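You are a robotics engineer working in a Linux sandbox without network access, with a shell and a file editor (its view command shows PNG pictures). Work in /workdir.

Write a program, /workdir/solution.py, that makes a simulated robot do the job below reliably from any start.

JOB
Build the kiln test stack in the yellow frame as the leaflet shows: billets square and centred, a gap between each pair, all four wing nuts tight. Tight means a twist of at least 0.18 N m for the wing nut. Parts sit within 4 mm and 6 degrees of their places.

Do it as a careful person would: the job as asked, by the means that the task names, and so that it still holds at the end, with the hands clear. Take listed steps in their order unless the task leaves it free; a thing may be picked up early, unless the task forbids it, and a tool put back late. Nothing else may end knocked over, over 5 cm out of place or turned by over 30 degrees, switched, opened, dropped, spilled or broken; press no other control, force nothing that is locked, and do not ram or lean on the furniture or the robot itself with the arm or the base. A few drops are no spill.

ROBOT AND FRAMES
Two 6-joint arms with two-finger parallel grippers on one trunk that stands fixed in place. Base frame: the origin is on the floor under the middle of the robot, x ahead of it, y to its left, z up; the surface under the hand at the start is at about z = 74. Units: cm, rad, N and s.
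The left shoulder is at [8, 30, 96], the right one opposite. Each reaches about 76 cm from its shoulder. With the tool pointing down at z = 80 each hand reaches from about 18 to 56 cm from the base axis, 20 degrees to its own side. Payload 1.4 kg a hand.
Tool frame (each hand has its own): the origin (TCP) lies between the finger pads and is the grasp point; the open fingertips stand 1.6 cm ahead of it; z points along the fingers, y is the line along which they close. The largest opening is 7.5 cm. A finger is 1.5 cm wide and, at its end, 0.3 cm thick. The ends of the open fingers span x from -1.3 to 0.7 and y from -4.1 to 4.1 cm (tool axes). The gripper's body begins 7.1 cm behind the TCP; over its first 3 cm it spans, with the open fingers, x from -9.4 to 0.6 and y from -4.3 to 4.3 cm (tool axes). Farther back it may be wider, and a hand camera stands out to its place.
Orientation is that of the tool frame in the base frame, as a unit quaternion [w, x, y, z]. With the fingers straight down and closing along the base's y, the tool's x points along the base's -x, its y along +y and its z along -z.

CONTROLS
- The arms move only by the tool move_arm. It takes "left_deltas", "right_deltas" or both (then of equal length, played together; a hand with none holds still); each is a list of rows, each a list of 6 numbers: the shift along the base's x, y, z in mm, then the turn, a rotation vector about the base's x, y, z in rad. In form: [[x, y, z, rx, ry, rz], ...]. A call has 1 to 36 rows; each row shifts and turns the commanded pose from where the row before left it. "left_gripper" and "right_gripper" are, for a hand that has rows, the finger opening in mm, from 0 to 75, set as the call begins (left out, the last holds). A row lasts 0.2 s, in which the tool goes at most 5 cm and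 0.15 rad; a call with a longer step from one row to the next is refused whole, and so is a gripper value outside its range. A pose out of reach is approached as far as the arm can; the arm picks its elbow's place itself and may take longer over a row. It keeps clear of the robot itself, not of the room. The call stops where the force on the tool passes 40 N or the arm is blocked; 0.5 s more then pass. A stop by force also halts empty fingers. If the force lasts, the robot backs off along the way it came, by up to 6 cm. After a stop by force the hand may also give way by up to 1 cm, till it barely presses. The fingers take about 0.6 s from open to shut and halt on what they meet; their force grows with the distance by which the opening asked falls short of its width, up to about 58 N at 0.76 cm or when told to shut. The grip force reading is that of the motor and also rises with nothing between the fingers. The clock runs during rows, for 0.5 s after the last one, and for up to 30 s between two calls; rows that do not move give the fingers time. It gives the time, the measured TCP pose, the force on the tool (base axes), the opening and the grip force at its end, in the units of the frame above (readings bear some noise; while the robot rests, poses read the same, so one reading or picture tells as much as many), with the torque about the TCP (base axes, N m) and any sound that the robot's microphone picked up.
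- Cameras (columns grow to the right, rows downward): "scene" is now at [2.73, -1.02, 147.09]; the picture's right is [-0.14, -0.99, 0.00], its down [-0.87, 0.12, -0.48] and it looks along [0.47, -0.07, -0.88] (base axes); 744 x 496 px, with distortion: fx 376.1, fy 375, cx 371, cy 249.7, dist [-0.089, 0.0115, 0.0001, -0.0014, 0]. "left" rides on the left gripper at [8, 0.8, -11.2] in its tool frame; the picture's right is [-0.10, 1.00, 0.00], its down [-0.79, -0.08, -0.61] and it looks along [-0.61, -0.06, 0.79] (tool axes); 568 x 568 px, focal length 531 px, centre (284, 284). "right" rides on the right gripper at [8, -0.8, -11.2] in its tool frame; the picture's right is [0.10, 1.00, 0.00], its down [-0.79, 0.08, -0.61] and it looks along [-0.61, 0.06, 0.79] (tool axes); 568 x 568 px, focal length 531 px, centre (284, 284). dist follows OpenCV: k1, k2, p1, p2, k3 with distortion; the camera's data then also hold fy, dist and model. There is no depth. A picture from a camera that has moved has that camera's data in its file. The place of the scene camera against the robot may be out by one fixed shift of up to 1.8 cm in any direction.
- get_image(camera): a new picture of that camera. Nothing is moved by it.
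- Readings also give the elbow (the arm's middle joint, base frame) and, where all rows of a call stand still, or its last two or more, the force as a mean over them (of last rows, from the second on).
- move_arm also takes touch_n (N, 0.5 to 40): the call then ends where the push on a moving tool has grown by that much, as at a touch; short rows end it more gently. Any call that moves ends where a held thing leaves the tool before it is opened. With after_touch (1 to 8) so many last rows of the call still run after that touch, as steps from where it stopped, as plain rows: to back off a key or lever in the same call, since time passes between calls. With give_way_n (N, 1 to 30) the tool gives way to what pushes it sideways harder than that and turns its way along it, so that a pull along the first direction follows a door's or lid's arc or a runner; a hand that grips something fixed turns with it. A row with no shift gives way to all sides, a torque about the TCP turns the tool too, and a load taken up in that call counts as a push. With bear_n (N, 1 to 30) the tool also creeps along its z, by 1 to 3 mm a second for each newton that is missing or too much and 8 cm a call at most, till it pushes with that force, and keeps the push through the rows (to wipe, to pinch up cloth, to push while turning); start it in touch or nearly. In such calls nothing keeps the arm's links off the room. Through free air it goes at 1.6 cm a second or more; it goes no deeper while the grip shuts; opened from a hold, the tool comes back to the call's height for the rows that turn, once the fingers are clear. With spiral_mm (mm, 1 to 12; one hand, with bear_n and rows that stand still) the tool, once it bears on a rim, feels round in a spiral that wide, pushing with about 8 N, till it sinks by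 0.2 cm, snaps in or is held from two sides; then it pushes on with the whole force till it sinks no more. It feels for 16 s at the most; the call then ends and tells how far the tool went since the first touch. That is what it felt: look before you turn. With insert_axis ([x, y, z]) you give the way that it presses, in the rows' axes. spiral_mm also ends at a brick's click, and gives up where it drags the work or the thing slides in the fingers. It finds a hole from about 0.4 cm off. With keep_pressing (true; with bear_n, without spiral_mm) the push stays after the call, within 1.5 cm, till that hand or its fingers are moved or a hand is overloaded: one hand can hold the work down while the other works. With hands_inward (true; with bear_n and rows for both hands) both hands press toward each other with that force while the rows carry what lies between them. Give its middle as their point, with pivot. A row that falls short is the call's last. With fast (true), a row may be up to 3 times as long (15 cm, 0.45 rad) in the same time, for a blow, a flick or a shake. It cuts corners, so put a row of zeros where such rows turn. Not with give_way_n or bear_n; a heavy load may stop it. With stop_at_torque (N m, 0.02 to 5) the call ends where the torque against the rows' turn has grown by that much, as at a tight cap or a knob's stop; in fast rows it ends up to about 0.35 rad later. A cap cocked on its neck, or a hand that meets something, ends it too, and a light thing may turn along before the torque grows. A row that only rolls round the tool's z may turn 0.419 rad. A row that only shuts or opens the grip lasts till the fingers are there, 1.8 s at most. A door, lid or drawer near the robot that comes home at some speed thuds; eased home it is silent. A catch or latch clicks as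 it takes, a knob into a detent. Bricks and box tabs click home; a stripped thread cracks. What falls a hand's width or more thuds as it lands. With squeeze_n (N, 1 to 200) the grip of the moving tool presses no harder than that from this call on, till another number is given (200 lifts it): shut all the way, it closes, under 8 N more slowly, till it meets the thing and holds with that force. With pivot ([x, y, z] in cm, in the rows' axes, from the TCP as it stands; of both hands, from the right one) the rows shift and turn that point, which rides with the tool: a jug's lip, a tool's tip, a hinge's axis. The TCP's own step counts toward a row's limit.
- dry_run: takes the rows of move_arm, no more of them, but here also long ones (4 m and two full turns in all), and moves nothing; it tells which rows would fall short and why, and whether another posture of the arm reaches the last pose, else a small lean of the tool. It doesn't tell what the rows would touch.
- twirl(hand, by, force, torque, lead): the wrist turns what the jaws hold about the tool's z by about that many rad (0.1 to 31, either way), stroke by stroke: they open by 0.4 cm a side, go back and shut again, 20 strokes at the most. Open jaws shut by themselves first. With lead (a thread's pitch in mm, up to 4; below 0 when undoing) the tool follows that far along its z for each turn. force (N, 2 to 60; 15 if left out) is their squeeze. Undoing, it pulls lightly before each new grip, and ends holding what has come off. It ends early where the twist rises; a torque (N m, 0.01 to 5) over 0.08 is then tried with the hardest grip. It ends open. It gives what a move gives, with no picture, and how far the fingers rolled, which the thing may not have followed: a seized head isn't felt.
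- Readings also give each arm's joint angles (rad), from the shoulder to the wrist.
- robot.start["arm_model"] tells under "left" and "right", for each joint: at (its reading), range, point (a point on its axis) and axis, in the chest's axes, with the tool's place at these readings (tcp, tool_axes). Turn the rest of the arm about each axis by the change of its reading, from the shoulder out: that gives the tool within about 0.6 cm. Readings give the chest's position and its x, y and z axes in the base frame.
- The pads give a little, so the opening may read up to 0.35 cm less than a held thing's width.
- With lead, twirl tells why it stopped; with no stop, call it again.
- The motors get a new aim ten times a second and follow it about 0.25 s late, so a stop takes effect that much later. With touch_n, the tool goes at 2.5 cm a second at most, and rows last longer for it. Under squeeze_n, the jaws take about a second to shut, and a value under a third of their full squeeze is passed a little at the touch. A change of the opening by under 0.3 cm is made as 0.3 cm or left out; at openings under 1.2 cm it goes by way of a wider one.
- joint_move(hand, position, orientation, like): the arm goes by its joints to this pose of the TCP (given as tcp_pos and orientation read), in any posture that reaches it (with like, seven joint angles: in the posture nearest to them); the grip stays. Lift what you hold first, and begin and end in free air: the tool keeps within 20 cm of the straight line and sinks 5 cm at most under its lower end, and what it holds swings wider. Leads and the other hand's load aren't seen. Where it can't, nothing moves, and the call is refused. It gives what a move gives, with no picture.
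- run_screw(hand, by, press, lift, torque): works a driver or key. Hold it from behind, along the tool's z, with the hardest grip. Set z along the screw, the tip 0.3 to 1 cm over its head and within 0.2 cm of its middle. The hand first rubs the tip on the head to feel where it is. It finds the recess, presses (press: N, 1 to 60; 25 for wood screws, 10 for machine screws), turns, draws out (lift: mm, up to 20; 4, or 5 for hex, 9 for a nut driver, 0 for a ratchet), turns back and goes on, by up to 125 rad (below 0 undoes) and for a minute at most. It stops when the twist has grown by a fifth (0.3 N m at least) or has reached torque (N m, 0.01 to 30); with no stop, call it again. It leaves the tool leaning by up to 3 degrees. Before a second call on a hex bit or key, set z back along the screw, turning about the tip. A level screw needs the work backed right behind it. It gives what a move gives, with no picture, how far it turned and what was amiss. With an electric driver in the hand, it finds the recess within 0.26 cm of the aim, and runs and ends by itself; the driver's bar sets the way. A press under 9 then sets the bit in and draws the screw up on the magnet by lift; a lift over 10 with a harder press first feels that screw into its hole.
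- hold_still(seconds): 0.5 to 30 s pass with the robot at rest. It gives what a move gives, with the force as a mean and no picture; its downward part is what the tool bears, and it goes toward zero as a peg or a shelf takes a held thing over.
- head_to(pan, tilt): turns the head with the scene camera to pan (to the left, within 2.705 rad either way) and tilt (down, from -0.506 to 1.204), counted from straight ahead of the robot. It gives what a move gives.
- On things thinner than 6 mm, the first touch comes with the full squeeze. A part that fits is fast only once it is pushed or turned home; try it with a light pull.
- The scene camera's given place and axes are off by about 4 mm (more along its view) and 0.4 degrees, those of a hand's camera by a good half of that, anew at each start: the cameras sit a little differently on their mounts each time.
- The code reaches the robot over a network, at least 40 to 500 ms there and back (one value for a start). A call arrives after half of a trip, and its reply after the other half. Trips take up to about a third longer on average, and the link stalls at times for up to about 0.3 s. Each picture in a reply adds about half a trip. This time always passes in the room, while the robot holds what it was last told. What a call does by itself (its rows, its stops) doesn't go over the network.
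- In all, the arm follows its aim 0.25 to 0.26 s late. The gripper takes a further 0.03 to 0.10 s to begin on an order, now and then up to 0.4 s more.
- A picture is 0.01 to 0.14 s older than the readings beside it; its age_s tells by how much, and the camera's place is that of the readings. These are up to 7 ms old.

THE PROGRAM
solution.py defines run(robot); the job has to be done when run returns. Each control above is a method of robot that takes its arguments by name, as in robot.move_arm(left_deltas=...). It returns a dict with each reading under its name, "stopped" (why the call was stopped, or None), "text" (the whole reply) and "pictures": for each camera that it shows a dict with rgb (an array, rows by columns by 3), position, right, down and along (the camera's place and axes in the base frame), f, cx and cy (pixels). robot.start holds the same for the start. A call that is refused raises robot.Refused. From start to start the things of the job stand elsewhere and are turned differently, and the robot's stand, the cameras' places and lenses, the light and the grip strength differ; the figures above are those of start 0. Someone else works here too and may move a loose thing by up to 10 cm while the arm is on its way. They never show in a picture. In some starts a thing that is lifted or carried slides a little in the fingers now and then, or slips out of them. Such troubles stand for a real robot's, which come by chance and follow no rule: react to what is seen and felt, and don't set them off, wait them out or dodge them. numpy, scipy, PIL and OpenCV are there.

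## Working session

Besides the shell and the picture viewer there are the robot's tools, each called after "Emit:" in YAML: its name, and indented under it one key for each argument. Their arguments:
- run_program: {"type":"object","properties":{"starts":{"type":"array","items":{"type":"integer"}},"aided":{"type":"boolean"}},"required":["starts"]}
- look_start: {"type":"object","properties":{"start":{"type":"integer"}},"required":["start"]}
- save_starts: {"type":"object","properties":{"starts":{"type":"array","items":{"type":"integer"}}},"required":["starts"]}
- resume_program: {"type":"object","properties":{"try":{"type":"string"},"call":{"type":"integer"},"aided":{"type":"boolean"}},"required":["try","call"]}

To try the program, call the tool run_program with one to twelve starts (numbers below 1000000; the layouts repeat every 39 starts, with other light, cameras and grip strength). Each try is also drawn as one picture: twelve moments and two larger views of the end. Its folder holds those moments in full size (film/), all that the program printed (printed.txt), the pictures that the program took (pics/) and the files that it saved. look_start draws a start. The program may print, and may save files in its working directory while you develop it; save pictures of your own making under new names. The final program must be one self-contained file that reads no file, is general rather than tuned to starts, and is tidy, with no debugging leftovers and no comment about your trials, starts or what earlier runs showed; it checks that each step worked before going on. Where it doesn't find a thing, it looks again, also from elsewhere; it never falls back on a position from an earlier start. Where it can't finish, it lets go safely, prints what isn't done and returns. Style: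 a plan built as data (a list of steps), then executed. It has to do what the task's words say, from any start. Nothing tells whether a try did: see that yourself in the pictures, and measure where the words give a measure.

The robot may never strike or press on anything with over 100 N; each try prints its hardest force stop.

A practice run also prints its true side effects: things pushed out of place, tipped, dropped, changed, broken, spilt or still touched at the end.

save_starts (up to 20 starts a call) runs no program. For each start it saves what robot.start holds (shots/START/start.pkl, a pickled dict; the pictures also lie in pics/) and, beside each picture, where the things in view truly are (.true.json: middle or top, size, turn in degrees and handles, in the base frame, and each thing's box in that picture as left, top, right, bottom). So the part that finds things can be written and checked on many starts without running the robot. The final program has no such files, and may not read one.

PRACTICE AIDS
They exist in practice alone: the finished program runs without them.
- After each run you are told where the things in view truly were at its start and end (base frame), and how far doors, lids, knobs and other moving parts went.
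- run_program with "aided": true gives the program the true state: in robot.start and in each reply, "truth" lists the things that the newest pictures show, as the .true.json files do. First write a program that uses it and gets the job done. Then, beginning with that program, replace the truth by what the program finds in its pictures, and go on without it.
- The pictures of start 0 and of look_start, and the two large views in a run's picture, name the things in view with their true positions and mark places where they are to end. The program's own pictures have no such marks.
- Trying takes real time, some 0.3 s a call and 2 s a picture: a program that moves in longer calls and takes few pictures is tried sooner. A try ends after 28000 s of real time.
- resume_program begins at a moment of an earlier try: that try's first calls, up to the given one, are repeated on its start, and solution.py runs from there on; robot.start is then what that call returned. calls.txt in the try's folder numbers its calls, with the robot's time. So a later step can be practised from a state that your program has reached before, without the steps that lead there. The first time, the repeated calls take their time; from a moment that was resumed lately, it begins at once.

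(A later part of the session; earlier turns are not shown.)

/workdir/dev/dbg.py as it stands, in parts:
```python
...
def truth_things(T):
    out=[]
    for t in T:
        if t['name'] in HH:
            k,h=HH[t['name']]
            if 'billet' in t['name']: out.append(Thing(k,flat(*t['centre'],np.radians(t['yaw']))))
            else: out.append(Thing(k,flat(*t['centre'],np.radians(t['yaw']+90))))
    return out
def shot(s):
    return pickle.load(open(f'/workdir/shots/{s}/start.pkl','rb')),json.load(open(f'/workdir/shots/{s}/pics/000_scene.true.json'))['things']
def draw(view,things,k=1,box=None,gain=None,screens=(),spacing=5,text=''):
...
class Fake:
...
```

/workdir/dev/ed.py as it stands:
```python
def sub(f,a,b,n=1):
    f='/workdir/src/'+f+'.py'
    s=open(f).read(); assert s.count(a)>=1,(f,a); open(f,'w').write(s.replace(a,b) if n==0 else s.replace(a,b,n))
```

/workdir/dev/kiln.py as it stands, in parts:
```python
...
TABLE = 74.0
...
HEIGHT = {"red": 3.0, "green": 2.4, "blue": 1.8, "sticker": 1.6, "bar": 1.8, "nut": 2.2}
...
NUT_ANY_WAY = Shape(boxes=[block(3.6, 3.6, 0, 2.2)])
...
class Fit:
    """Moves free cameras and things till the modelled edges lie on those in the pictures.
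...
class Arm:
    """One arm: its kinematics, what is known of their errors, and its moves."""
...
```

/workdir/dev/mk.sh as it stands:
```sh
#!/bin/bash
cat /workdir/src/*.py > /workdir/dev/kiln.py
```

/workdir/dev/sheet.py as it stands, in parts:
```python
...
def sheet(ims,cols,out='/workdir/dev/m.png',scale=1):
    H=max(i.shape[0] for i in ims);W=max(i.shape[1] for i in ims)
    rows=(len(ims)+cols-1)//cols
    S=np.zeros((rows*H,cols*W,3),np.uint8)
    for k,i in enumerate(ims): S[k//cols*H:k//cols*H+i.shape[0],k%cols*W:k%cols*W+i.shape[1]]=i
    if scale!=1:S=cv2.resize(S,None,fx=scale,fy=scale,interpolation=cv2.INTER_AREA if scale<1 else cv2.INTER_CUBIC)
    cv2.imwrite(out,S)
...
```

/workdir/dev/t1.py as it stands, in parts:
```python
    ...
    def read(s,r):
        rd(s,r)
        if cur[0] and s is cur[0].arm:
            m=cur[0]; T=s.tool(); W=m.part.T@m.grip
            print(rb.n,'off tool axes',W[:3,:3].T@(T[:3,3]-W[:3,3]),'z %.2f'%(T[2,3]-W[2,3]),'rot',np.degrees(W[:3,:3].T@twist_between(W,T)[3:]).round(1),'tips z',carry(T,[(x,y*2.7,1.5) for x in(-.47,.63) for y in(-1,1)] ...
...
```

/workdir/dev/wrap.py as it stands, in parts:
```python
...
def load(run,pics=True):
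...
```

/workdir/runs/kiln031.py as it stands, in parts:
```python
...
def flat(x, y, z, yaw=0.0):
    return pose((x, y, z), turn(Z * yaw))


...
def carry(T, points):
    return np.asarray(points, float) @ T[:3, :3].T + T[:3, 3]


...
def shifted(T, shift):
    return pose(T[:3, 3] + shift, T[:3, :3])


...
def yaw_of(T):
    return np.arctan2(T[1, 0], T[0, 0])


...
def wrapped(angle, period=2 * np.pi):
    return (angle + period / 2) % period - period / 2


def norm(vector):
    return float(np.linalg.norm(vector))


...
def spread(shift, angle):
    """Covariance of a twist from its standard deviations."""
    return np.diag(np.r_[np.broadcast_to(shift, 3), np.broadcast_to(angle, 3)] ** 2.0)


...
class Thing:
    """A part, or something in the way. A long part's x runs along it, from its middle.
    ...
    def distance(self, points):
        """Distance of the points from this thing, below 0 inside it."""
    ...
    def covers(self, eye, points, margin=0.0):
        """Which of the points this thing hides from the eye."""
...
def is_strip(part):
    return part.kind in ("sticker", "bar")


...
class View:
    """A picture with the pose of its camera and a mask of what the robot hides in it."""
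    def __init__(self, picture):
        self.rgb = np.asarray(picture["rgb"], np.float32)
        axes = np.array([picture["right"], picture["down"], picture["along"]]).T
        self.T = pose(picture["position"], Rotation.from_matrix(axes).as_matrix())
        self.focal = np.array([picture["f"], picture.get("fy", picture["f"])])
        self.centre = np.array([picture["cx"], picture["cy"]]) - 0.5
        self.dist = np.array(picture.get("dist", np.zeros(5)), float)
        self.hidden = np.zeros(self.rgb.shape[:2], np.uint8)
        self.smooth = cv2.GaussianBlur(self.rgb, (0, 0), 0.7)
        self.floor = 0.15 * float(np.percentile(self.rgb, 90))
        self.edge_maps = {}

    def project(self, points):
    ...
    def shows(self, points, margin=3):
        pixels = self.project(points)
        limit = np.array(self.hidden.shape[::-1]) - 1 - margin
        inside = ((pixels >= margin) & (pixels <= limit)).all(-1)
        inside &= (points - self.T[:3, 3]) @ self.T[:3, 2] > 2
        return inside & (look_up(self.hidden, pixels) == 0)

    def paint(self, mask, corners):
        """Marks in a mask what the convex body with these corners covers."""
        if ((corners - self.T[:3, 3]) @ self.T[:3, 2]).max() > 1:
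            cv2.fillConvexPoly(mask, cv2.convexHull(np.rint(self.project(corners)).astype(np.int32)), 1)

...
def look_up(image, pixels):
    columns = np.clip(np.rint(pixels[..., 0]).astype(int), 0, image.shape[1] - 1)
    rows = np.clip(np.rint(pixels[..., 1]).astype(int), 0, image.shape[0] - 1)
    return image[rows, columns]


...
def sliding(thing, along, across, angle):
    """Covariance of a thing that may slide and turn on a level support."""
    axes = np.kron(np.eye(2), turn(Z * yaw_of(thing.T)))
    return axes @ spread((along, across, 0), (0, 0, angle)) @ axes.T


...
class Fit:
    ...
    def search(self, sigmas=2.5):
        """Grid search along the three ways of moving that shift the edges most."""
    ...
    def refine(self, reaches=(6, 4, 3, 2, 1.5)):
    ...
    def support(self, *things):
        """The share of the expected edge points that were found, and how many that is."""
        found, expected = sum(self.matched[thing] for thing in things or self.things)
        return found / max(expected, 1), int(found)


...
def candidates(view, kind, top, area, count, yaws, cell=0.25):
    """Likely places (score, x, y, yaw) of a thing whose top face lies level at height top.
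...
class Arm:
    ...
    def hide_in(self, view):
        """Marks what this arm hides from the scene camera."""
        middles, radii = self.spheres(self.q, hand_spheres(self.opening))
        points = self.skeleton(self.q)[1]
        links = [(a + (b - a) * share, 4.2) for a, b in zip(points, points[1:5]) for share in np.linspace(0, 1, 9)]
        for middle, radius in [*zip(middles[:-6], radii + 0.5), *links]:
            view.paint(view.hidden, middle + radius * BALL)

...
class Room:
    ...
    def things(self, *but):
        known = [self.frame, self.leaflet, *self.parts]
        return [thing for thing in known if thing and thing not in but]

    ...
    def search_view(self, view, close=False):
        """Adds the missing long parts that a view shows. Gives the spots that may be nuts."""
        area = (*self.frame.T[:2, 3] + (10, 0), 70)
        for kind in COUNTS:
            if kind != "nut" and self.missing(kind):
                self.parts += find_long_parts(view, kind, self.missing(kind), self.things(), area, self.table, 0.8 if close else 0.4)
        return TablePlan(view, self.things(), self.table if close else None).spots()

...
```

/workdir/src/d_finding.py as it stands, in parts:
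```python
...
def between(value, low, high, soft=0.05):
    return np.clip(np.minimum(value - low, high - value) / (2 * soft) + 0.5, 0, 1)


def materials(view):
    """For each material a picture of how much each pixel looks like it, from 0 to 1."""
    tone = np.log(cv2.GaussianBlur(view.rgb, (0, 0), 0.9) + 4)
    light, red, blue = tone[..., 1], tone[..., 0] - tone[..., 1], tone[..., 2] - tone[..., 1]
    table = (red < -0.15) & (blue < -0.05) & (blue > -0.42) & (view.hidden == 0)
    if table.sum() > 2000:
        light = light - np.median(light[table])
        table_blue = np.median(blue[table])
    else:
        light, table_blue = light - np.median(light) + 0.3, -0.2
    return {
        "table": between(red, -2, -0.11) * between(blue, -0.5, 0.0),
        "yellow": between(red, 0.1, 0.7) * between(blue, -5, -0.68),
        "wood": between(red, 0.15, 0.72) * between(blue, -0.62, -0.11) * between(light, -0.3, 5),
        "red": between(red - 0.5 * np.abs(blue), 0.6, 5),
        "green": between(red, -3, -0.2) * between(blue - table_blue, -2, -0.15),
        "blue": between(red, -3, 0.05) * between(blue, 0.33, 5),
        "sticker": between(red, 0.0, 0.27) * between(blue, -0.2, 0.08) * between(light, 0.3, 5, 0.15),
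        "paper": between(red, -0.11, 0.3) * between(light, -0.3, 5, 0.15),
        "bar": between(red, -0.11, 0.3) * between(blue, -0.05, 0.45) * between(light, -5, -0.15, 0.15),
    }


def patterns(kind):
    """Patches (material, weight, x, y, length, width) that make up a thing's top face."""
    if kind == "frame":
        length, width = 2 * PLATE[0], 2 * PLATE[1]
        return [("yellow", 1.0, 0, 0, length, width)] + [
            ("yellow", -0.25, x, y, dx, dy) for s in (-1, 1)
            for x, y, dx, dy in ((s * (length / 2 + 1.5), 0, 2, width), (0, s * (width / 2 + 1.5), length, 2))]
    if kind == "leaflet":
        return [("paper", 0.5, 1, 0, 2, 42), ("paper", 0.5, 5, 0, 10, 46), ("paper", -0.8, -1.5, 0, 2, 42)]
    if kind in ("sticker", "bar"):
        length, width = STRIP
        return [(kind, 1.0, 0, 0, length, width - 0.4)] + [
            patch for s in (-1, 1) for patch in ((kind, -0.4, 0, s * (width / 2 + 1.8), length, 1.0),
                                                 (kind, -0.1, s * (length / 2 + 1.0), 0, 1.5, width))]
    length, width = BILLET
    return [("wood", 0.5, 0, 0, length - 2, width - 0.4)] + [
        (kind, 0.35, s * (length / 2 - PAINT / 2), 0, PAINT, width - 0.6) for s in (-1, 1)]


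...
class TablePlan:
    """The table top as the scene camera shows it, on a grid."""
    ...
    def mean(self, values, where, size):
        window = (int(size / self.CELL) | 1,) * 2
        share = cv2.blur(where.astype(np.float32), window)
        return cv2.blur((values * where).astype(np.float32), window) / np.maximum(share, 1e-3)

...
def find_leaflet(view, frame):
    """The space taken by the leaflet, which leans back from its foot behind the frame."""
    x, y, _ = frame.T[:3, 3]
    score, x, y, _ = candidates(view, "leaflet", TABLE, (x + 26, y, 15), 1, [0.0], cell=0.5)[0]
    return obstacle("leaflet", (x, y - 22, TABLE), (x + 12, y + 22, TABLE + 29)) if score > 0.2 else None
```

Emit:
save_starts:
  starts: [160,161,162,163,164,165,166,167,168,169,170,171,172,173,174,175,176,177,41,46]

```text
shots/160: start.pkl, pics/000_scene.true.json, pics/000_right.true.json, pics/000_left.true.json
shots/161: start.pkl, pics/000_scene.true.json, pics/000_right.true.json, pics/000_left.true.json
shots/162: start.pkl, pics/000_scene.true.json, pics/000_right.true.json, pics/000_left.true.json
shots/163: start.pkl, pics/000_scene.true.json, pics/000_right.true.json, pics/000_left.true.json
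shots/164: start.pkl, pics/000_scene.true.json, pics/000_right.true.json, pics/000_left.true.json
shots/165: start.pkl, pics/000_scene.true.json, pics/000_right.true.json, pics/000_left.true.json
shots/166: start.pkl, pics/000_scene.true.json, pics/000_right.true.json, pics/000_left.true.json
shots/167: start.pkl, pics/000_scene.true.json, pics/000_right.true.json, pics/000_left.true.json
shots/168: start.pkl, pics/000_scene.true.json, pics/000_right.true.json, pics/000_left.true.json
shots/169: start.pkl, pics/000_scene.true.json, pics/000_right.true.json, pics/000_left.true.json
shots/170: start.pkl, pics/000_scene.true.json, pics/000_right.true.json, pics/000_left.true.json
shots/171: start.pkl, pics/000_scene.true.json, pics/000_right.true.json, pics/000_left.true.json
shots/172: start.pkl, pics/000_scene.true.json, pics/000_right.true.json, pics/000_left.true.json
shots/173: start.pkl, pics/000_scene.true.json, pics/000_right.true.json, pics/000_left.true.json
shots/174: start.pkl, pics/000_scene.true.json, pics/000_right.true.json, pics/000_left.true.json
shots/175: start.pkl, pics/000_scene.true.json, pics/000_right.true.json, pics/000_left.true.json
shots/176: start.pkl, pics/000_scene.true.json, pics/000_right.true.json, pics/000_left.true.json
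shots/177: start.pkl, pics/000_scene.true.json, pics/000_right.true.json, pics/000_left.true.json
shots/41: start.pkl, pics/000_scene.true.json, pics/000_right.true.json, pics/000_left.true.json
shots/46: start.pkl, pics/000_scene.true.json, pics/000_right.true.json, pics/000_left.true.json
```

```bash
cd /workdir; df -h . | tail -1; du -sh runs shots; cat dev/sheet.py; python3 -c "
import json;d=json.load(open('shots/100/pics/000_scene.true.json'));print(d.keys())
for t in d['things'][:30]: print(t)" | cut -c1-250
```

```text
/dev/vda        252G  5.4G   76G   7% /
3.2G	runs
508M	shots
import cv2,glob,numpy as np,sys,os
def sheet(ims,cols,out='/workdir/dev/m.png',scale=1):
    H=max(i.shape[0] for i in ims);W=max(i.shape[1] for i in ims)
    rows=(len(ims)+cols-1)//cols
    S=np.zeros((rows*H,cols*W,3),np.uint8)
    for k,i in enumerate(ims): S[k//cols*H:k//cols*H+i.shape[0],k%cols*W:k%cols*W+i.shape[1]]=i
    if scale!=1:S=cv2.resize(S,None,fx=scale,fy=scale,interpolation=cv2.INTER_AREA if scale<1 else cv2.INTER_CUBIC)
    cv2.imwrite(out,S)
if __name__=='__main__':
    f=sorted(glob.glob(sys.argv[1]+'/pics/*.png'))
    f=eval('f['+sys.argv[2]+']') if ':' in sys.argv[2] else [f[int(i)] for i in sys.argv[2].split(',')]
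    ims=[]
    for x in f:
        i=cv2.imread(x);cv2.putText(i,os.path.basename(x)[:-4],(3,i.shape[0]-6),0,.6,(0,255,255),1);ims.append(i)
    sheet(ims,int(sys.argv[3]),scale=float(sys.argv[4]) if len(sys.argv)>4 else 1)
dict_keys(['time_s', 'things'])
{'name': 'red-ended billet', 'centre': [25.0, 7.5, 75.5], 'size': [20.0, 5.2, 3.0], 'yaw': 0.0, 'tilt': 0, 'foot_top_z': [74.0, 77.0], 'box': [305, 253, 334, 334]}
{'name': 'red-ended billet', 'centre': [29.1, -36.2, 75.5], 'size': [20.0, 5.2, 3.0], 'yaw': 7.0, 'tilt': 0, 'foot_top_z': [74.0, 77.0], 'box': [495, 223, 557, 317]}
{'name': 'drilled sticker', 'centre': [47.6, 36.5, 74.8], 'size': [2.2, 19.6, 1.6], 'yaw': 2.0, 'tilt': 0, 'foot_top_z': [74.0, 75.6], 'box': [151, 207, 237, 226]}
{'name': 'drilled sticker', 'centre': [42.9, -39.4, 74.8], 'size': [2.2, 19.6, 1.6], 'yaw': 2.0, 'tilt': 0, 'foot_top_z': [74.0, 75.6], 'box': [480, 204, 564, 224]}
{'name': 'green-ended billet', 'centre': [27.9, -27.4, 75.2], 'size': [20.0, 5.2, 2.4], 'yaw': 1.0, 'tilt': 0, 'foot_top_z': [74.0, 76.4], 'box': [463, 232, 510, 321]}
{'name': 'green-ended billet', 'centre': [25.4, 25.2, 75.2], 'size': [20.0, 5.2, 2.4], 'yaw': -3.0, 'tilt': 0, 'foot_top_z': [74.0, 76.4], 'box': [213, 258, 254, 340]}
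{'name': 'drilled sticker', 'centre': [45.6, 12.4, 74.8], 'size': [2.2, 19.6, 1.6], 'yaw': 35.0, 'tilt': 0, 'foot_top_z': [74.0, 75.6], 'box': [258, 190, 335, 246]}
{'name': 'drilled sticker', 'centre': [55.3, -37.6, 74.8], 'size': [2.2, 19.6, 1.6], 'yaw': 28.0, 'tilt': 0, 'foot_top_z': [74.0, 75.6], 'box': [468, 154, 522, 194]}
{'name': 'blue-ended billet', 'centre': [26.2, 17.0, 74.9], 'size': [20.0, 5.2, 1.8], 'yaw': 2.0, 'tilt': 0, 'foot_top_z': [74.0, 75.8], 'box': [259, 253, 288, 337]}
{'name': 'blue-ended billet', 'centre': [27.5, -44.7, 74.9], 'size': [20.0, 5.2, 1.8], 'yaw': 0.0, 'tilt': 0, 'foot_top_z': [74.0, 75.8], 'box': [537, 230, 589, 315]}
{'name': 'clamp bar', 'centre': [46.9, -14.5, 74.9], 'size': [2.2, 19.6, 1.8], 'yaw': 3.0, 'tilt': 0, 'foot_top_z': [74.0, 75.8], 'box': [372, 194, 457, 215]}
{'name': 'clamp bar', 'centre': [52.9, -12.5, 74.9], 'size': [2.2, 19.6, 1.8], 'yaw': -1.0, 'tilt': 0, 'foot_top_z': [74.0, 75.8], 'box': [362, 176, 445, 193]}
{'name': 'wing nut', 'centre': [30.2, 33.9, 75.1], 'size': [4.0, 1.7, 2.2], 'yaw': -25.0, 'tilt': 0, 'foot_top_z': [74.0, 76.2], 'box': [188, 276, 201, 295]}
{'name': 'wing nut', 'centre': [42.2, 32.3, 74.8], 'size': [4.0, 1.7, 2.2], 'yaw': -97.0, 'tilt': 90, 'foot_top_z': [74.0, 75.7], 'box': [200, 229, 218, 240]}
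{'name': 'wing nut', 'centre': [33.1, -55.8, 75.1], 'size': [4.0, 1.7, 2.2], 'yaw': -16.0, 'tilt': 0, 'foot_top_z': [74.0, 76.2], 'box': [596, 237, 606, 254]}
{'name': 'wing nut', 'centre': [32.3, -50.9, 74.8], 'size': [4.0, 1.7, 2.2], 'yaw': -10.0, 'tilt': 90, 'foot_top_z': [74.0, 75.7], 'box': [575, 243, 588, 261]}
```

```bash
cd /workdir/dev; cat > cs.py <<'E'
from dbg import *
ims=[]
for s in eval(sys.argv[1]):
    im=cv2.imread(f'/workdir/shots/{s}/pics/000_scene.png'); im=cv2.resize(im[60:380],None,fx=.4,fy=.4,interpolation=cv2.INTER_AREA); cv2.putText(im,str(s),(3,12),0,.4,(0,255,255),1); ims.append(im)
sheet(ims,4)
E
python3 cs.py "[41,46]+list(range(100,122))"
```

```text
(no output)
```

View /workdir/dev/m.png

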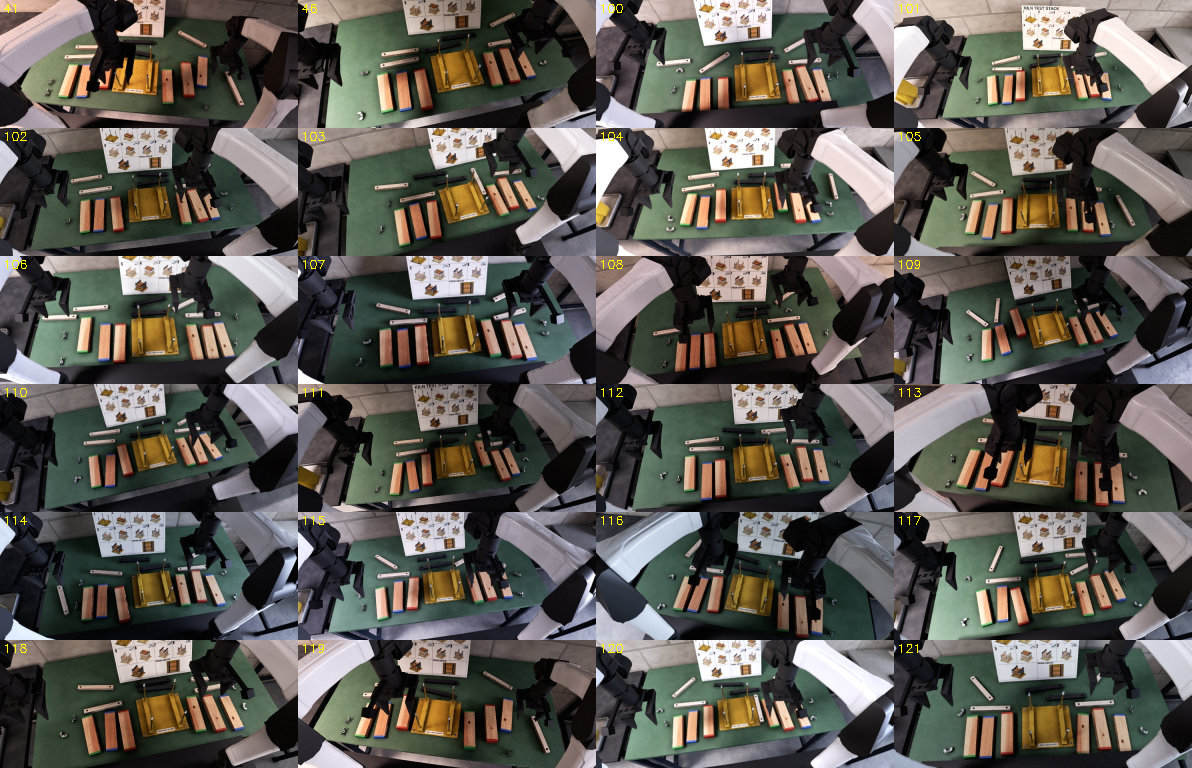

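```bash
cd /workdir/dev; cat > col.py <<'E'
from dbg import *
import os
cv2.setNumThreads(1)
out={}
for s in sorted(map(int,os.listdir('/workdir/shots'))):
    S,tr=shot(s); v=View(S['pictures']['scene'])
    for h in('left','right'): Arm(Fake(S),h).hide_in(v)
    top=np.array([(x,y,89.6) for x in np.linspace(-9,14.2,6) for y in np.linspace(-44,44,12)]); v.paint(v.hidden,top)
    sc,x,y,yaw=candidates(v,'frame',TABLE+1,(42,0,35),1,np.arange(-.4,.41,.1))[0]
    F=Thing('frame',flat(x,y,TABLE,yaw))
    f=Fit([v],[F],{F:sliding(F,1.5,1.5,.08),v:spread((0,0,.8),.007)},spacing=3).search().refine()
    sh=F.T[:3,3]-[round((F.T[0,3]-3)/5)*5+3,round(F.T[1,3]/5)*5,74]
    T=truth_things(tr)
    for t in T: t.T=shifted(t.T,sh)
    N=[np.array(t['centre'])+sh for t in tr if t['name']=='wing nut']
    v.edge_maps.clear()
    out[s]=dict(T=v.T,hidden=np.packbits(v.hidden),F=F.T,parts=[(t.kind,t.T) for t in T],nuts=N,sup=f.support()[0],sh=sh)
    if f.support()[0]<.6 or norm(sh)>2.5: print(s,f.support(),sh)
pickle.dump(out,open('SC.pkl','wb'))
E
time python3 col.py
cat > sc.py <<'E'
from dbg import *
SC=pickle.load(open('/workdir/dev/SC.pkl','rb'))
def get(s):
    S,tr=shot(s); d=SC[s]; v=View(S['pictures']['scene']); v.T=d['T']; v.hidden=np.unpackbits(d['hidden']).reshape(v.hidden.shape)
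    return v,Thing('frame',d['F']),[Thing(k,T) for k,T in d['parts']],d['nuts']
E
cat > col2.py <<'E'
from sc import *
from collections import defaultdict
D=defaultdict(list)
for s in SC:
    v,F,P,N=get(s)
    tone=np.log(cv2.GaussianBlur(v.rgb,(0,0),.9)+4); c=np.dstack([tone[...,1],tone[...,0]-tone[...,1],tone[...,2]-tone[...,1]])
    g=np.array([(x,y,74) for x in np.arange(-18,22,1.) for y in np.arange(-60,60,1.)])+[*F.T[:2,3],0]
    ok=v.shows(g,2)
    for t in [F]+P: ok&=~t.covers(v.T[:3,3],g,1.0)&(t.distance(g)>1)
    g=g[ok]; tc=look_up(c,v.project(g)); med=np.median(tc,0); D['tableabs'].append(med)
    D['table'].extend(tc[::7]-med)
    def add(name,pts):
        for p in pts[v.shows(pts,2)]:
            w=np.linalg.norm(g-p,axis=1); near=np.argsort(w)[:120]
            x=look_up(c,v.project(p)); D[name].append(np.r_[x[0]-np.median(tc[near,0]),x[1:]-med[1:]]); D[name+'_abs'].append(np.r_[x[0]-med[0],x[1:]])
    add('yellow',carry(F.T,[(x,y,.6) for x in(-5,0,5) for y in(-3,0,3)]))
    for t in P:
        h=HEIGHT[t.kind]/2
        if is_strip(t): add(t.kind,carry(t.T,[(x,0,h) for x in(-6,-2,2,6)]))
        else:
            add('wood',carry(t.T,[(x,0,h) for x in(-6,0,6)])); add(t.kind,carry(t.T,[(x*9.65,y,h) for x in(-1,1) for y in(-1,1)]))
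for k in sorted(D):
    a=np.array(D[k]); print('%-12s'%k,' | '.join(' '.join('%5.2f'%x for x in np.percentile(a[:,i],[1,5,50,95,99])) for i in range(3)))
pickle.dump(dict(D),open('D.pkl','wb'))
E
python3 col2.py
```

```text
bar          -1.17 -1.02 -0.69 -0.04  0.33 |  0.23  0.25  0.30  0.45  0.53 | -0.30  0.09  0.31  0.40  0.47
bar_abs      -1.57 -1.35 -0.93 -0.45  0.14 | -0.09 -0.05  0.06  0.21  0.28 | -0.49 -0.07  0.13  0.27  0.35
blue         -1.08 -0.26  0.09  0.54  0.83 | -0.18 -0.13  0.01  0.26  0.40 |  0.29  0.54  0.73  0.93  0.99
blue_abs     -1.12 -0.60  0.03  0.45  0.70 | -0.46 -0.39 -0.23  0.02  0.15 |  0.05  0.33  0.55  0.74  0.85
green        -0.56  0.16  0.47  0.89  1.14 | -0.50 -0.43 -0.25  0.01  0.36 | -0.50 -0.43 -0.32 -0.21  0.20
green_abs    -1.19 -0.16  0.43  0.82  1.04 | -0.81 -0.69 -0.50 -0.23  0.15 | -0.75 -0.64 -0.50 -0.36  0.04
red          -0.98 -0.55 -0.16  0.34  0.65 |  0.31  0.96  1.24  1.52  1.74 | -0.14 -0.09  0.01  0.10  0.29
red_abs      -1.46 -1.11 -0.40  0.03  0.27 |  0.07  0.72  1.00  1.26  1.43 | -0.41 -0.32 -0.17 -0.04  0.17
sticker       0.37  0.60  0.83  1.20  1.40 |  0.25  0.28  0.36  0.49  0.55 |  0.06  0.08  0.12  0.17  0.21
sticker_abs   0.10  0.44  0.80  1.08  1.29 |  0.03  0.05  0.12  0.21  0.25 | -0.16 -0.13 -0.06  0.01  0.04
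table        -1.74 -0.98 -0.00  0.55  0.81 | -0.15 -0.09  0.00  0.11  0.31 | -0.19 -0.09  0.00  0.08  0.28
tableabs      3.30  3.83  4.39  4.68  4.79 | -0.41 -0.35 -0.24 -0.16 -0.14 | -0.32 -0.27 -0.18 -0.09 -0.06
wood         -0.12  0.36  0.77  1.35  1.78 |  0.33  0.39  0.54  0.79  0.90 | -0.18 -0.14 -0.05  0.03  0.07
wood_abs     -0.41  0.10  0.61  0.96  1.19 |  0.12  0.16  0.30  0.52  0.58 | -0.40 -0.36 -0.24 -0.13 -0.06
yellow        0.09  0.26  0.67  1.19  1.56 |  0.46  0.50  0.58  0.72  0.80 | -1.31 -1.21 -0.92 -0.82 -0.79
yellow_abs   -0.25 -0.05  0.29  0.66  0.86 |  0.23  0.26  0.34  0.43  0.49 | -1.53 -1.40 -1.11 -0.98 -0.94
real	0m31.246s
user	0m47.155s
sys	0m2.422s
```

```bash
cd /workdir/dev; cp -r ../src ../src_bak3; cat > e1.py <<'E'
from ed import sub
s=open('/workdir/src/d_finding.py').read()
a=s.index('def materials(view):'); b=s.index('def patterns(kind):')
s=s[:a]+'''def materials(view):
    """For each material a picture of how much each pixel looks like it, from 0 to 1."""
    if view.materials:
        return view.materials
    tone = np.log(cv2.GaussianBlur(view.rgb, (0, 0), 0.9) + 4)
    light, red, blue = tone[..., 1], tone[..., 0] - tone[..., 1], tone[..., 2] - tone[..., 1]
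    green = -(red + blue) / 2
    mat = (green > 0.08) & (red < 0.05) & (blue < 0.05) & (view.hidden == 0)
    usual = np.median(green[mat]) if mat.sum() > 2000 else 0.2
    share = cv2.GaussianBlur(mat.astype(np.float32), (0, 0), 20)
    level = np.median(light[mat]) if mat.sum() > 2000 else np.median(light) - 0.3
    light = light - (cv2.GaussianBlur(light * mat, (0, 0), 20) + 0.02 * level) / (share + 0.02)
    view.materials = {
        "table": between(green, 0.5 * usual, 5, 0.03) * between(red, -2, 0.1),
        "yellow": between(red, 0.1, 0.7) * between(blue, -5, -0.68),
        "wood": between(red, 0.1, 0.72) * between(blue, -0.62, -0.08) * between(light, 0.0, 5, 0.1),
        "red": between(red - 0.5 * np.abs(blue), 0.6, 5),
        "green": between(green, usual + 0.1, 5) * between(red, -3, 0.05),
        "blue": between(red, -3, 0.1) * between(blue, 0.28, 5),
        "sticker": between(red, -0.03, 0.29) * between(blue, -0.2, 0.09) * between(light, 0.35, 5, 0.15),
        "paper": between(red, -0.11, 0.3) * between(tone[..., 1] - level, -0.3, 5, 0.15),
        "bar": between(red, -0.13, 0.32) * between(blue, -0.05, 0.45) * between(light, -5, -0.1, 0.15),
    }
    return view.materials


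'''+s[b:]
open('/workdir/src/d_finding.py','w').write(s)
sub('c_vision','        self.edge_maps = {}\n','        self.edge_maps, self.materials = {}, {}\n')
E
python3 e1.py; bash mk.sh
cat > p8.py <<'E'
from sc import *
cv2.setNumThreads(1)
class Rm(Room):
    def __init__(s): s.parts=[]; s.blanks=[]; s.setbacks=0
def one(s,show=False):
    v,F,T,N=get(s); t0=time.time(); r=Rm(); r.frame=F; r.leaflet=find_leaflet(v,F); r.table=TablePlan(v,r.things())
    o='' if r.leaflet else 'NOLEAF '
    sp=r.search_view(v)
    for t in T:
        d=min([norm(p.T[:3,3]-t.T[:3,3])+10*abs(wrapped(yaw_of(p.T)-yaw_of(t.T),np.pi)) for p in r.parts if p.kind==t.kind]+[99])
        vis=v.shows(carry(t.T,[(x,y,1) for x in np.linspace(-10,10,11) for y in(-1,1)])).mean()
        if d>1.5 and vis>.85: o+=f' miss {t.kind} {d:.1f} vis{vis:.1f};'
    for p in r.parts:
        d=min([norm(p.T[:3,3]-t.T[:3,3]) for t in T if t.kind==p.kind]+[99])
        if d>3: o+=f' false {p.kind} {d:.0f};'
    ds=[(c,min([norm((p-c2)[:2]) for c2 in N]+[99]),p) for c,p in sp]
    seen=[n for n in N if v.shows(n+np.array([(0,0,0),(2,0,0),(-2,0,0),(0,2,0),(0,-2,0)]),8).all()]
    mis=[n for n in seen if not any(norm((p-n)[:2])<1.5 and c>1.3 for c,_,p in ds)]
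    if mis: o+=' nutmiss '+str([(n[:2].round(),['%.1f'%c for c,_,p in ds if norm((p-n)[:2])<2]) for n in mis])
    fs=[(c,p) for c,d,p in ds if d>2 and c>1.3 and all(t.distance(p)>1.5 for t in T+[F])]
    if fs: o+=' nutfalse '+' '.join('%.1f@%s'%(c,(p-F.T[:3,3])[:2].round()) for c,p in fs)
    ext=np.r_[r.table.low-F.T[:2,3],r.table.high-F.T[:2,3]]
    if np.abs(ext-[-21,-64,50,65]).max()>6: o+=' T%s'%ext.round()
    if o: print(s,o,flush=True)
    if show: return draw(v,r.parts+[Thing('nut',flat(*p[:2],74),NUT_ANY_WAY) for c,p in sp if c>1.3],spacing=3)
if __name__=='__main__':
    L=eval(sys.argv[1]); show=len(L)<=4
    ims=[one(s,show) for s in L]
    if show: sheet(ims,2)
E
(python3 p8.py "sorted(SC)[0::2]" > /tmp/a.txt & python3 p8.py "sorted(SC)[1::2]" > /tmp/b.txt; wait); cat /tmp/a.txt /tmp/b.txt | sort -n | cut -c1-170
```

```text
0  miss sticker 29.9 vis1.0; false sticker 25; nutfalse 2.9@[ 38. -20.] T[-19. -53.  50.  64.]
1  false sticker 23; false sticker 3; nutfalse 4.2@[10. 59.] 4.0@[  5. -43.] T[-19. -56.  50.  65.]
2  miss sticker 34.0 vis1.0; false sticker 28; nutfalse 4.2@[  1. -59.] 3.8@[27. 41.] T[-21. -64.  50.  54.]
3  false sticker 22; nutfalse 4.0@[25. 51.] 3.0@[ 4. 61.] 2.9@[ 2. 47.] 2.4@[ 0. 59.] T[-21. -58.  46.  64.]
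4  false sticker 24; nutmiss [(array([43., 37.]), [])] nutfalse 3.5@[12. 40.] 3.1@[ 15. -31.] 1.4@[10. 14.] T[-14. -62.  50.  64.]
5  nutfalse 8.4@[ 46. -59.] 3.1@[-12. -32.] 2.0@[  4. -62.] 1.7@[-15. -22.] T[-20. -64.  50.  52.]
6  false sticker 24; nutfalse 4.6@[-16. -54.] 2.1@[32. 52.] T[-21. -57.  50.  64.]
7  false sticker 24; nutfalse 6.4@[-10. -53.] 4.9@[ 12. -54.] 2.5@[ -2. -42.]
8  false sticker 25; false sticker 23; nutmiss [(array([38., 27.]), [])] nutfalse 8.1@[  7. -38.] 5.6@[ 29. -30.] 4.9@[-16. -47.] 4.5@[-12. -52.]
9  false sticker 19; nutfalse 5.9@[10. 60.] 5.7@[  8. -39.] 3.9@[  2. -51.] 3.5@[ 23. -29.]
10  false sticker 18; nutfalse 6.1@[ 45. -15.] 3.4@[41. 53.] T[-14. -53.  49.  64.]
11  nutfalse 4.1@[-13. -11.] 3.3@[-15. -29.] 2.6@[-14.  30.] 1.8@[-17. -16.] T[-21. -58.  17.  54.]
12  nutfalse 3.2@[21. 50.] 2.3@[ 3. 61.] 2.1@[-1. 59.] 1.7@[-13. -23.]
13  false sticker 23; nutfalse 2.9@[ 39. -27.] 2.2@[-13. -13.] 2.0@[37. 59.]
14  false sticker 19; false sticker 22; nutmiss [(array([ 34., -54.]), [])] nutfalse 4.7@[-10. -49.] 2.5@[-16. -46.] 1.8@[ 40. -32.] 1.4@[32. 59.] 1.3@[-12.  31.] T[-21. 
15  false sticker 24; nutfalse 5.8@[ 12. -41.] 5.7@[-15. -46.] 4.3@[  2. -41.] 2.9@[ 18. -42.] T[-21. -50.  47.  64.]
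16  false sticker 23; nutfalse 1.8@[ -8. -56.]
17  nutfalse 5.9@[ -1. -60.] 3.0@[ 17. -50.] 1.4@[ 12. -44.] T[-14. -64.  50.  64.]
18  nutfalse 2.5@[-11. -21.] T[-19. -55.  50.  65.]
19  nutmiss [(array([48., 31.]), [])] nutfalse 5.7@[ 21. -26.] 3.9@[-12. -52.] 3.8@[ -6. -59.] 3.7@[15. 59.] 2.4@[22. 13.]
20  false sticker 21; T[-21. -52.  46.  64.]
21  false sticker 17; nutmiss [(array([50., 53.]), [])] nutfalse 7.5@[ 45. -58.] 5.7@[30. 39.] 4.2@[ 8. 35.] 4.0@[  1. -57.] 3.1@[30. 10.] T[-21. -64.  50.  52.]
22  nutmiss [(array([ 33., -54.]), [])] nutfalse 5.9@[18. 57.] 5.5@[ 29. -11.] 5.2@[ 44. -14.] 4.0@[ 33. -33.] 3.5@[  0. -54.] T[-14. -64.  50.  64.]
23  nutfalse 6.9@[-19. -55.] 4.7@[-13. -12.] 3.4@[ -4. -51.] 2.2@[-8. 14.] 2.1@[ 23. -22.]
24  miss bar 2.8 vis0.9; false sticker 21; nutfalse 4.1@[-16. -52.] 2.4@[ 23. -12.] 2.3@[ 9. 53.] T[-21. -55.  50.  65.]
25  false sticker 20; nutfalse 4.3@[  1. -40.] 2.9@[ 31. -46.] T[-19. -51.  50.  64.]
26  nutfalse 5.5@[ 43. -27.] 3.9@[ 5. 54.]
27  nutmiss [(array([ 51., -45.]), [])] nutfalse 3.1@[ 23. -42.] 2.7@[  7. -40.]
28  nutfalse 3.7@[43. 53.] T[-14. -53.  50.  64.]
29  false sticker 26; nutfalse 4.3@[36. 56.] 3.6@[ 22. -46.] 3.6@[ 28. -46.] T[-19. -54.  50.  64.]
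30  nutfalse 3.3@[ -8. -57.] 1.5@[ 3. 14.] T[-14. -61.  50.  64.]
31  nutfalse 5.0@[ 31. -39.] 4.8@[ -7. -57.] 3.6@[30. 62.] 3.3@[-18. -46.] 2.6@[-14. -52.]
32  false sticker 12; nutfalse 4.1@[  7. -41.] 3.3@[ 31. -57.] 2.4@[ 4. 57.] 2.3@[-10.  22.]
33  false sticker 20; nutfalse 3.5@[ 15. -39.] 2.9@[  0. -40.] 1.8@[31. 56.] T[-21. -55.  49.  64.]
34  false sticker 17; nutfalse 5.5@[35. 56.] 5.4@[-14. -50.] T[-19. -53.  50.  64.]
35  false sticker 23; nutfalse 3.1@[-17. -23.] T[-19. -64.  42.  55.]
36  nutmiss [(array([47., 33.]), []), (array([ 25., -55.]), [])] nutfalse 6.1@[ 26. -11.] 5.5@[-12. -56.] 5.1@[-10. -60.] 3.7@[ 30. -29.] 3.5@[16. 58.] 3.3@[13. 56.]
37  nutfalse 1.6@[-1. 32.] 1.5@[-1. 61.]
38  false sticker 9; nutfalse 5.8@[45. 15.] 3.2@[28. 10.] 2.3@[42. 14.] T[-19. -64.  49.  54.]
41  miss sticker 45.7 vis1.0; miss blue 66.5 vis1.0; false red 4; nutfalse 7.3@[ 44. -57.] T[-21. -64.  49.  47.]
46  false sticker 24; nutfalse 5.0@[ 5. 60.] 2.8@[  7. -42.]
100  nutfalse 6.8@[ -1. -55.] 6.2@[ 29. -12.] 3.3@[ 44. -15.] 3.2@[21. 58.] T[-14. -64.  49.  64.]
101  nutfalse 3.5@[ 4. 58.] 3.2@[-0. 54.] 1.3@[ 1. 32.] T[-21. -55.  48.  65.]
102  false sticker 26; nutfalse 4.1@[ 25. -45.] 3.2@[ -5. -41.] 2.3@[ 14. -43.] 2.2@[  7. -42.] 1.5@[ 12. -43.]
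103  false sticker 20; nutfalse 9.0@[  7. -45.] 8.2@[ 19. -28.] T[-19. -50.  50.  64.]
104  false sticker 15; false bar 48; nutfalse 4.6@[ 11. -40.] 4.6@[  4. -39.] T[-21. -55.  47.  65.]
105  false sticker 28; nutfalse 5.1@[15. 48.] 4.0@[10. 57.] 2.1@[11. 45.]
106  false sticker 28; nutmiss [(array([23., 41.]), [])] T[-14. -56.  50.  64.]
107  nutfalse 5.0@[  1. -58.] 3.6@[  0. -56.] 2.7@[-12. -12.]
108  nutmiss [(array([ 30., -52.]), [])] nutfalse 4.3@[  5. -58.] 3.7@[34. 40.] 3.7@[14. 39.] T[-14. -62.  50.  64.]
109  false sticker 22; false sticker 23; nutfalse 5.9@[-18. -51.] 5.0@[ 18. -50.] 3.9@[29. 61.] 3.2@[ 7. 58.] 2.5@[20. 60.] 1.5@[-6. 33.] T[-20. -57.  50.  64.]
110  false sticker 13; nutfalse 2.1@[ 6. 23.] 1.8@[ 25. -31.] 1.6@[ 11. -53.] 1.6@[31. 62.]
111  false sticker 20; nutmiss [(array([29., 35.]), [])] nutfalse 6.4@[ 31. -49.] 4.8@[  4. -48.] 4.1@[  2. -43.] T[-20. -56.  50.  65.]
112  nutfalse 4.6@[14. 58.] 2.8@[  7. -44.] 2.4@[-16.  15.]
113  nutfalse 2.4@[ 11. -14.] T[-19. -64.  29.  53.]
114  nutfalse 5.6@[ 27. -11.] 4.6@[-10. -53.] 4.3@[ 45. -16.] 4.3@[ -4. -58.] 3.7@[16. 59.]
115  nutfalse 2.0@[ 25. -42.] 1.6@[-1. 32.] 1.5@[-12. -31.] T[-21. -55.  48.  65.]
116  false sticker 4; nutfalse 3.2@[  7. -39.] 2.9@[ 28. -41.] 2.5@[-13. -13.] T[-19. -64.  38.  56.]
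117  miss sticker 29.9 vis1.0; false sticker 25; nutfalse 5.0@[ 18. -51.]
118  false sticker 23; false sticker 20; nutfalse 2.9@[ 13. -50.] 2.0@[ 1. 32.] 2.0@[  1. -51.]
119  miss sticker 34.1 vis1.0; miss bar 1.7 vis0.9; false sticker 28; nutmiss [(array([28., 56.]), []), (array([35., 57.]), []), (array([ 28., -25.]), [])] nutfalse 6.5@[
120  false sticker 26; nutfalse 3.3@[-1. 62.] 3.3@[ 5. 54.] 3.0@[ 1. 50.]
121  nutfalse 3.2@[ -1. -59.] 3.0@[ 13. -48.] 2.1@[ 24. -39.] 2.0@[ 17. -37.] T[-14. -63.  50.  64.]
122  false sticker 20; nutfalse 5.3@[ 44. -57.] 3.3@[  7. -52.] 3.0@[ 21. -43.] 2.9@[ 9. 29.] T[-20. -64.  50.  46.]
123  false sticker 24; nutfalse 6.8@[30. 51.] 4.4@[  1. -41.] T[-21. -56.  50.  64.]
124  false sticker 24; nutfalse 7.5@[-10. -54.] 4.1@[ 33. -33.] 2.1@[30. 62.] 1.8@[ 2. 23.]
125  nutfalse 4.1@[ -7. -41.] 3.5@[ 22. -46.] 2.2@[-14. -14.] T[-20. -52.  50.  64.]
126  nutfalse 6.3@[ -2. -47.] 5.0@[ 14. -50.] 4.6@[10. 60.] 4.2@[ 26. -53.] T[-19. -57.  50.  64.]
127  nutmiss [(array([26., 42.]), ['3.3'])] nutfalse 8.2@[ 28. -11.] 5.7@[ 45. -15.] 5.4@[ 18. -30.] 3.4@[ 42. -14.] 2.3@[24. 60.] T[-14. -59.  50.  64.]
128  false sticker 22; nutfalse 6.1@[ -4. -42.] 3.1@[ 32. -49.] 3.1@[  9. -45.]
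129  miss green 2.5 vis1.0; false sticker 27; nutmiss [(array([40., 39.]), [])] nutfalse 2.9@[ 4. 53.] 2.9@[-12. -12.] 2.5@[ 10. -18.] 2.2@[-18. -31.]
130  false sticker 23; nutfalse 4.2@[ 32. -55.] 3.0@[  2. -49.] 2.2@[-15.  21.]
131  false sticker 22; false sticker 19; nutfalse 5.9@[-11. -57.] 3.7@[31. 57.]
132  false sticker 24; nutfalse 9.1@[-19. -54.] 7.2@[ 41. -43.] 5.1@[ 28. -38.] 3.6@[ 22. -25.] 2.3@[ 1. 61.]
133  nutfalse 5.9@[ -1. -57.] 4.4@[ -5. -53.] 2.9@[ 37. -38.] 2.7@[11. 61.]
134  nutfalse 6.1@[ -0. -50.] 4.3@[  8. -56.] 2.9@[ 4. 30.] 2.5@[ 10. -15.] T[-13. -60.  50.  64.]
135  nutfalse 4.2@[ 28. -14.] 3.7@[ 45. -17.] 3.6@[ 29. -53.]
136  nutfalse 7.7@[ -7. -55.] 2.9@[16. 59.] 1.7@[  9. -51.] 1.6@[22. 12.]
137  nutfalse 2.1@[ 3. 58.] 1.4@[-7. 22.] T[-21. -51.  46.  65.]
138  false sticker 17; false sticker 23; nutmiss [(array([ 39., -37.]), [])] nutfalse 7.0@[-2. 50.] 6.3@[28. 53.] 4.8@[  1. -58.]
139  false sticker 14; nutmiss [(array([30., 32.]), []), (array([ 33., -57.]), [])] nutfalse 6.7@[ 45. -15.] 5.9@[ 19. -29.] 5.6@[41. 56.] 5.5@[ 23. -52.] 5.1@[ 29. -11.]
140  nutfalse 4.2@[24. 55.] 3.7@[ 1. 52.] 3.1@[ 22. -47.] 2.8@[  0. -48.] T[-21. -54.  46.  65.]
141  false sticker 28; nutfalse 4.3@[ 10. -41.] 3.9@[ -1. -40.] 3.1@[ 15. -41.] 1.5@[31. 51.] T[-21. -56.  50.  65.]
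142  false sticker 20; nutfalse 3.9@[42. 10.] 2.1@[-17.  29.] T[-19. -53.  49.  65.]
143  false sticker 15; nutfalse 4.2@[-15. -57.] 4.0@[ 4. 53.] 2.2@[-2. 61.]
144  T[-19. -61.  28.  58.]
145  miss blue 60.9 vis1.0; false green 15; false sticker 29; nutfalse 2.2@[ 15. -29.] T[-14. -52.  34.  63.]
146  false sticker 23; nutfalse 2.6@[35. 55.]
147  miss sticker 32.5 vis1.0; nutfalse 5.0@[30. -9.] 3.8@[22. 54.] T[-14. -59.  44.  64.]
148  false sticker 21; nutfalse 3.1@[  7. -41.] 2.0@[-18. -20.] 1.8@[ 4. 58.] T[-20. -53.  50.  64.]
149  false sticker 13; nutfalse 4.7@[ -8. -50.] 2.2@[31. 62.] 2.1@[ 6. 23.] T[-21. -54.  50.  65.]
150  false sticker 20; nutfalse 4.8@[29. 55.] 3.7@[  6. -47.] 2.3@[ 37. -51.] T[-21. -55.  50.  64.]
151  false sticker 17; nutfalse 4.9@[11. 55.] T[-19. -54.  49.  64.]
152  nutfalse 3.3@[-13. -15.] 1.9@[-10.  14.] T[-19. -64.  49.  50.]
153  nutmiss [(array([ 27., -56.]), [])] nutfalse 8.5@[-11. -52.] 5.5@[ -4. -58.] 5.4@[36. 55.] 4.9@[ 26. -11.] 3.8@[-17. -43.] 3.6@[ 40. -15.]
154  false sticker 23; nutfalse 7.8@[-19. -55.] T[-21. -58.  46.  65.]
155  false bar 15; nutfalse 5.7@[24. 29.] 2.9@[  8. -24.] T[-18. -63.  31.  51.]
156  miss sticker 29.8 vis1.0; false sticker 25; nutfalse 6.9@[38. 59.] 2.5@[13. 53.] T[-19. -52.  50.  64.]
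157  nutfalse 5.6@[34. 61.] 4.9@[ 15. -49.] 3.4@[ 26. -44.] 3.2@[12. 58.] T[-19. -52.  50.  65.]
158  miss sticker 33.9 vis1.0; false sticker 28; nutfalse 6.2@[ 45. -60.] T[-21. -64.  49.  52.]
159  false sticker 26; nutfalse 1.4@[-15. -21.]
160  false sticker 31; nutfalse 7.1@[ 20. -37.] 5.3@[  2. -58.] 4.5@[ -1. -56.] T[-14. -62.  50.  64.]
161  nutfalse 6.4@[ 45. -59.] 2.6@[31. 49.] 2.5@[  2. -61.] 1.5@[ 7. 23.] T[-21. -64.  50.  56.]
162  false sticker 24; nutfalse 6.8@[  8. -43.] 4.1@[ 28. -46.] 3.6@[ -3. -43.]
163  nutmiss [(array([ 49., -61.]), [])] nutfalse 3.4@[25. 60.] 3.2@[  6. -42.] 2.9@[  7. -54.] 2.7@[ 4. 57.] 2.6@[22. 60.]
164  false sticker 25; nutfalse 5.3@[-15. -50.] 3.2@[ 12. -53.] 2.3@[ -1. -52.] 1.4@[ -5. -41.]
165  false sticker 23; nutfalse 4.0@[ 26. -50.] 2.0@[-13.  11.] 1.8@[ -2. -46.] 1.8@[ -0. -49.] T[-19. -55.  50.  64.]
166  nutfalse 6.9@[ 28. -12.] 5.7@[ 45. -15.] 5.5@[41. 52.] 3.6@[ 28. -54.] 3.4@[17. 60.] T[-14. -62.  50.  64.]
167  false sticker 22; nutfalse 5.0@[26. 43.] 4.3@[ -6. -44.] 4.0@[ 29. -53.] 3.0@[12. 56.]
168  miss sticker 26.0 vis1.0; false green 33; false sticker 12; nutfalse 6.2@[  1. -41.] 4.4@[ 17. -43.] 3.0@[21. 49.] T[-21. -57.  48.  64.]
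169  false sticker 23; nutfalse 3.4@[37. 57.] 2.0@[-1. 13.] 1.5@[ 20. -37.] T[-19. -53.  50.  64.]
170  false sticker 25; false sticker 19; nutfalse 4.3@[10. 58.] 3.1@[ 15. -11.] 2.1@[-19. -52.] T[-21. -56.  50.  64.]
171  false sticker 11; false sticker 25; nutfalse 3.3@[-19. -49.] 1.5@[  9. -46.] 1.3@[-8. 22.] T[-21. -52.  47.  65.]
172  false sticker 27; nutfalse 4.1@[ -6. -50.] 3.5@[-11. -46.] T[-19. -54.  50.  64.]
173  nutmiss [(array([ 32., -62.]), [])] nutfalse 6.9@[ -9. -50.] 6.8@[ 35. -38.] 5.5@[ 13. -47.] 5.1@[ -3. -57.] 2.6@[ 24. -36.] T[-14. -61.  50.  64.]
174  nutfalse 4.3@[  8. -50.] T[-19. -64.  31.  57.]
175  nutfalse 2.1@[16. 60.]
176  false sticker 21; nutfalse 4.4@[-0. 55.] 3.2@[ 2. 58.] 2.3@[ -7. -45.] 1.4@[-6. 22.]
177  false sticker 17; false sticker 23; nutfalse 8.9@[ 45. -59.] 2.0@[-13. -22.]
```

```bash
cd /workdir/dev; python3 p8.py "[0,2,159,168]" >/dev/null; python3 -c "
import cv2;i=cv2.imread('m.png');i=cv2.vconcat([i[60:380],i[556:876]]);cv2.imwrite('m.png',i)"
```

```text
(no output)
```

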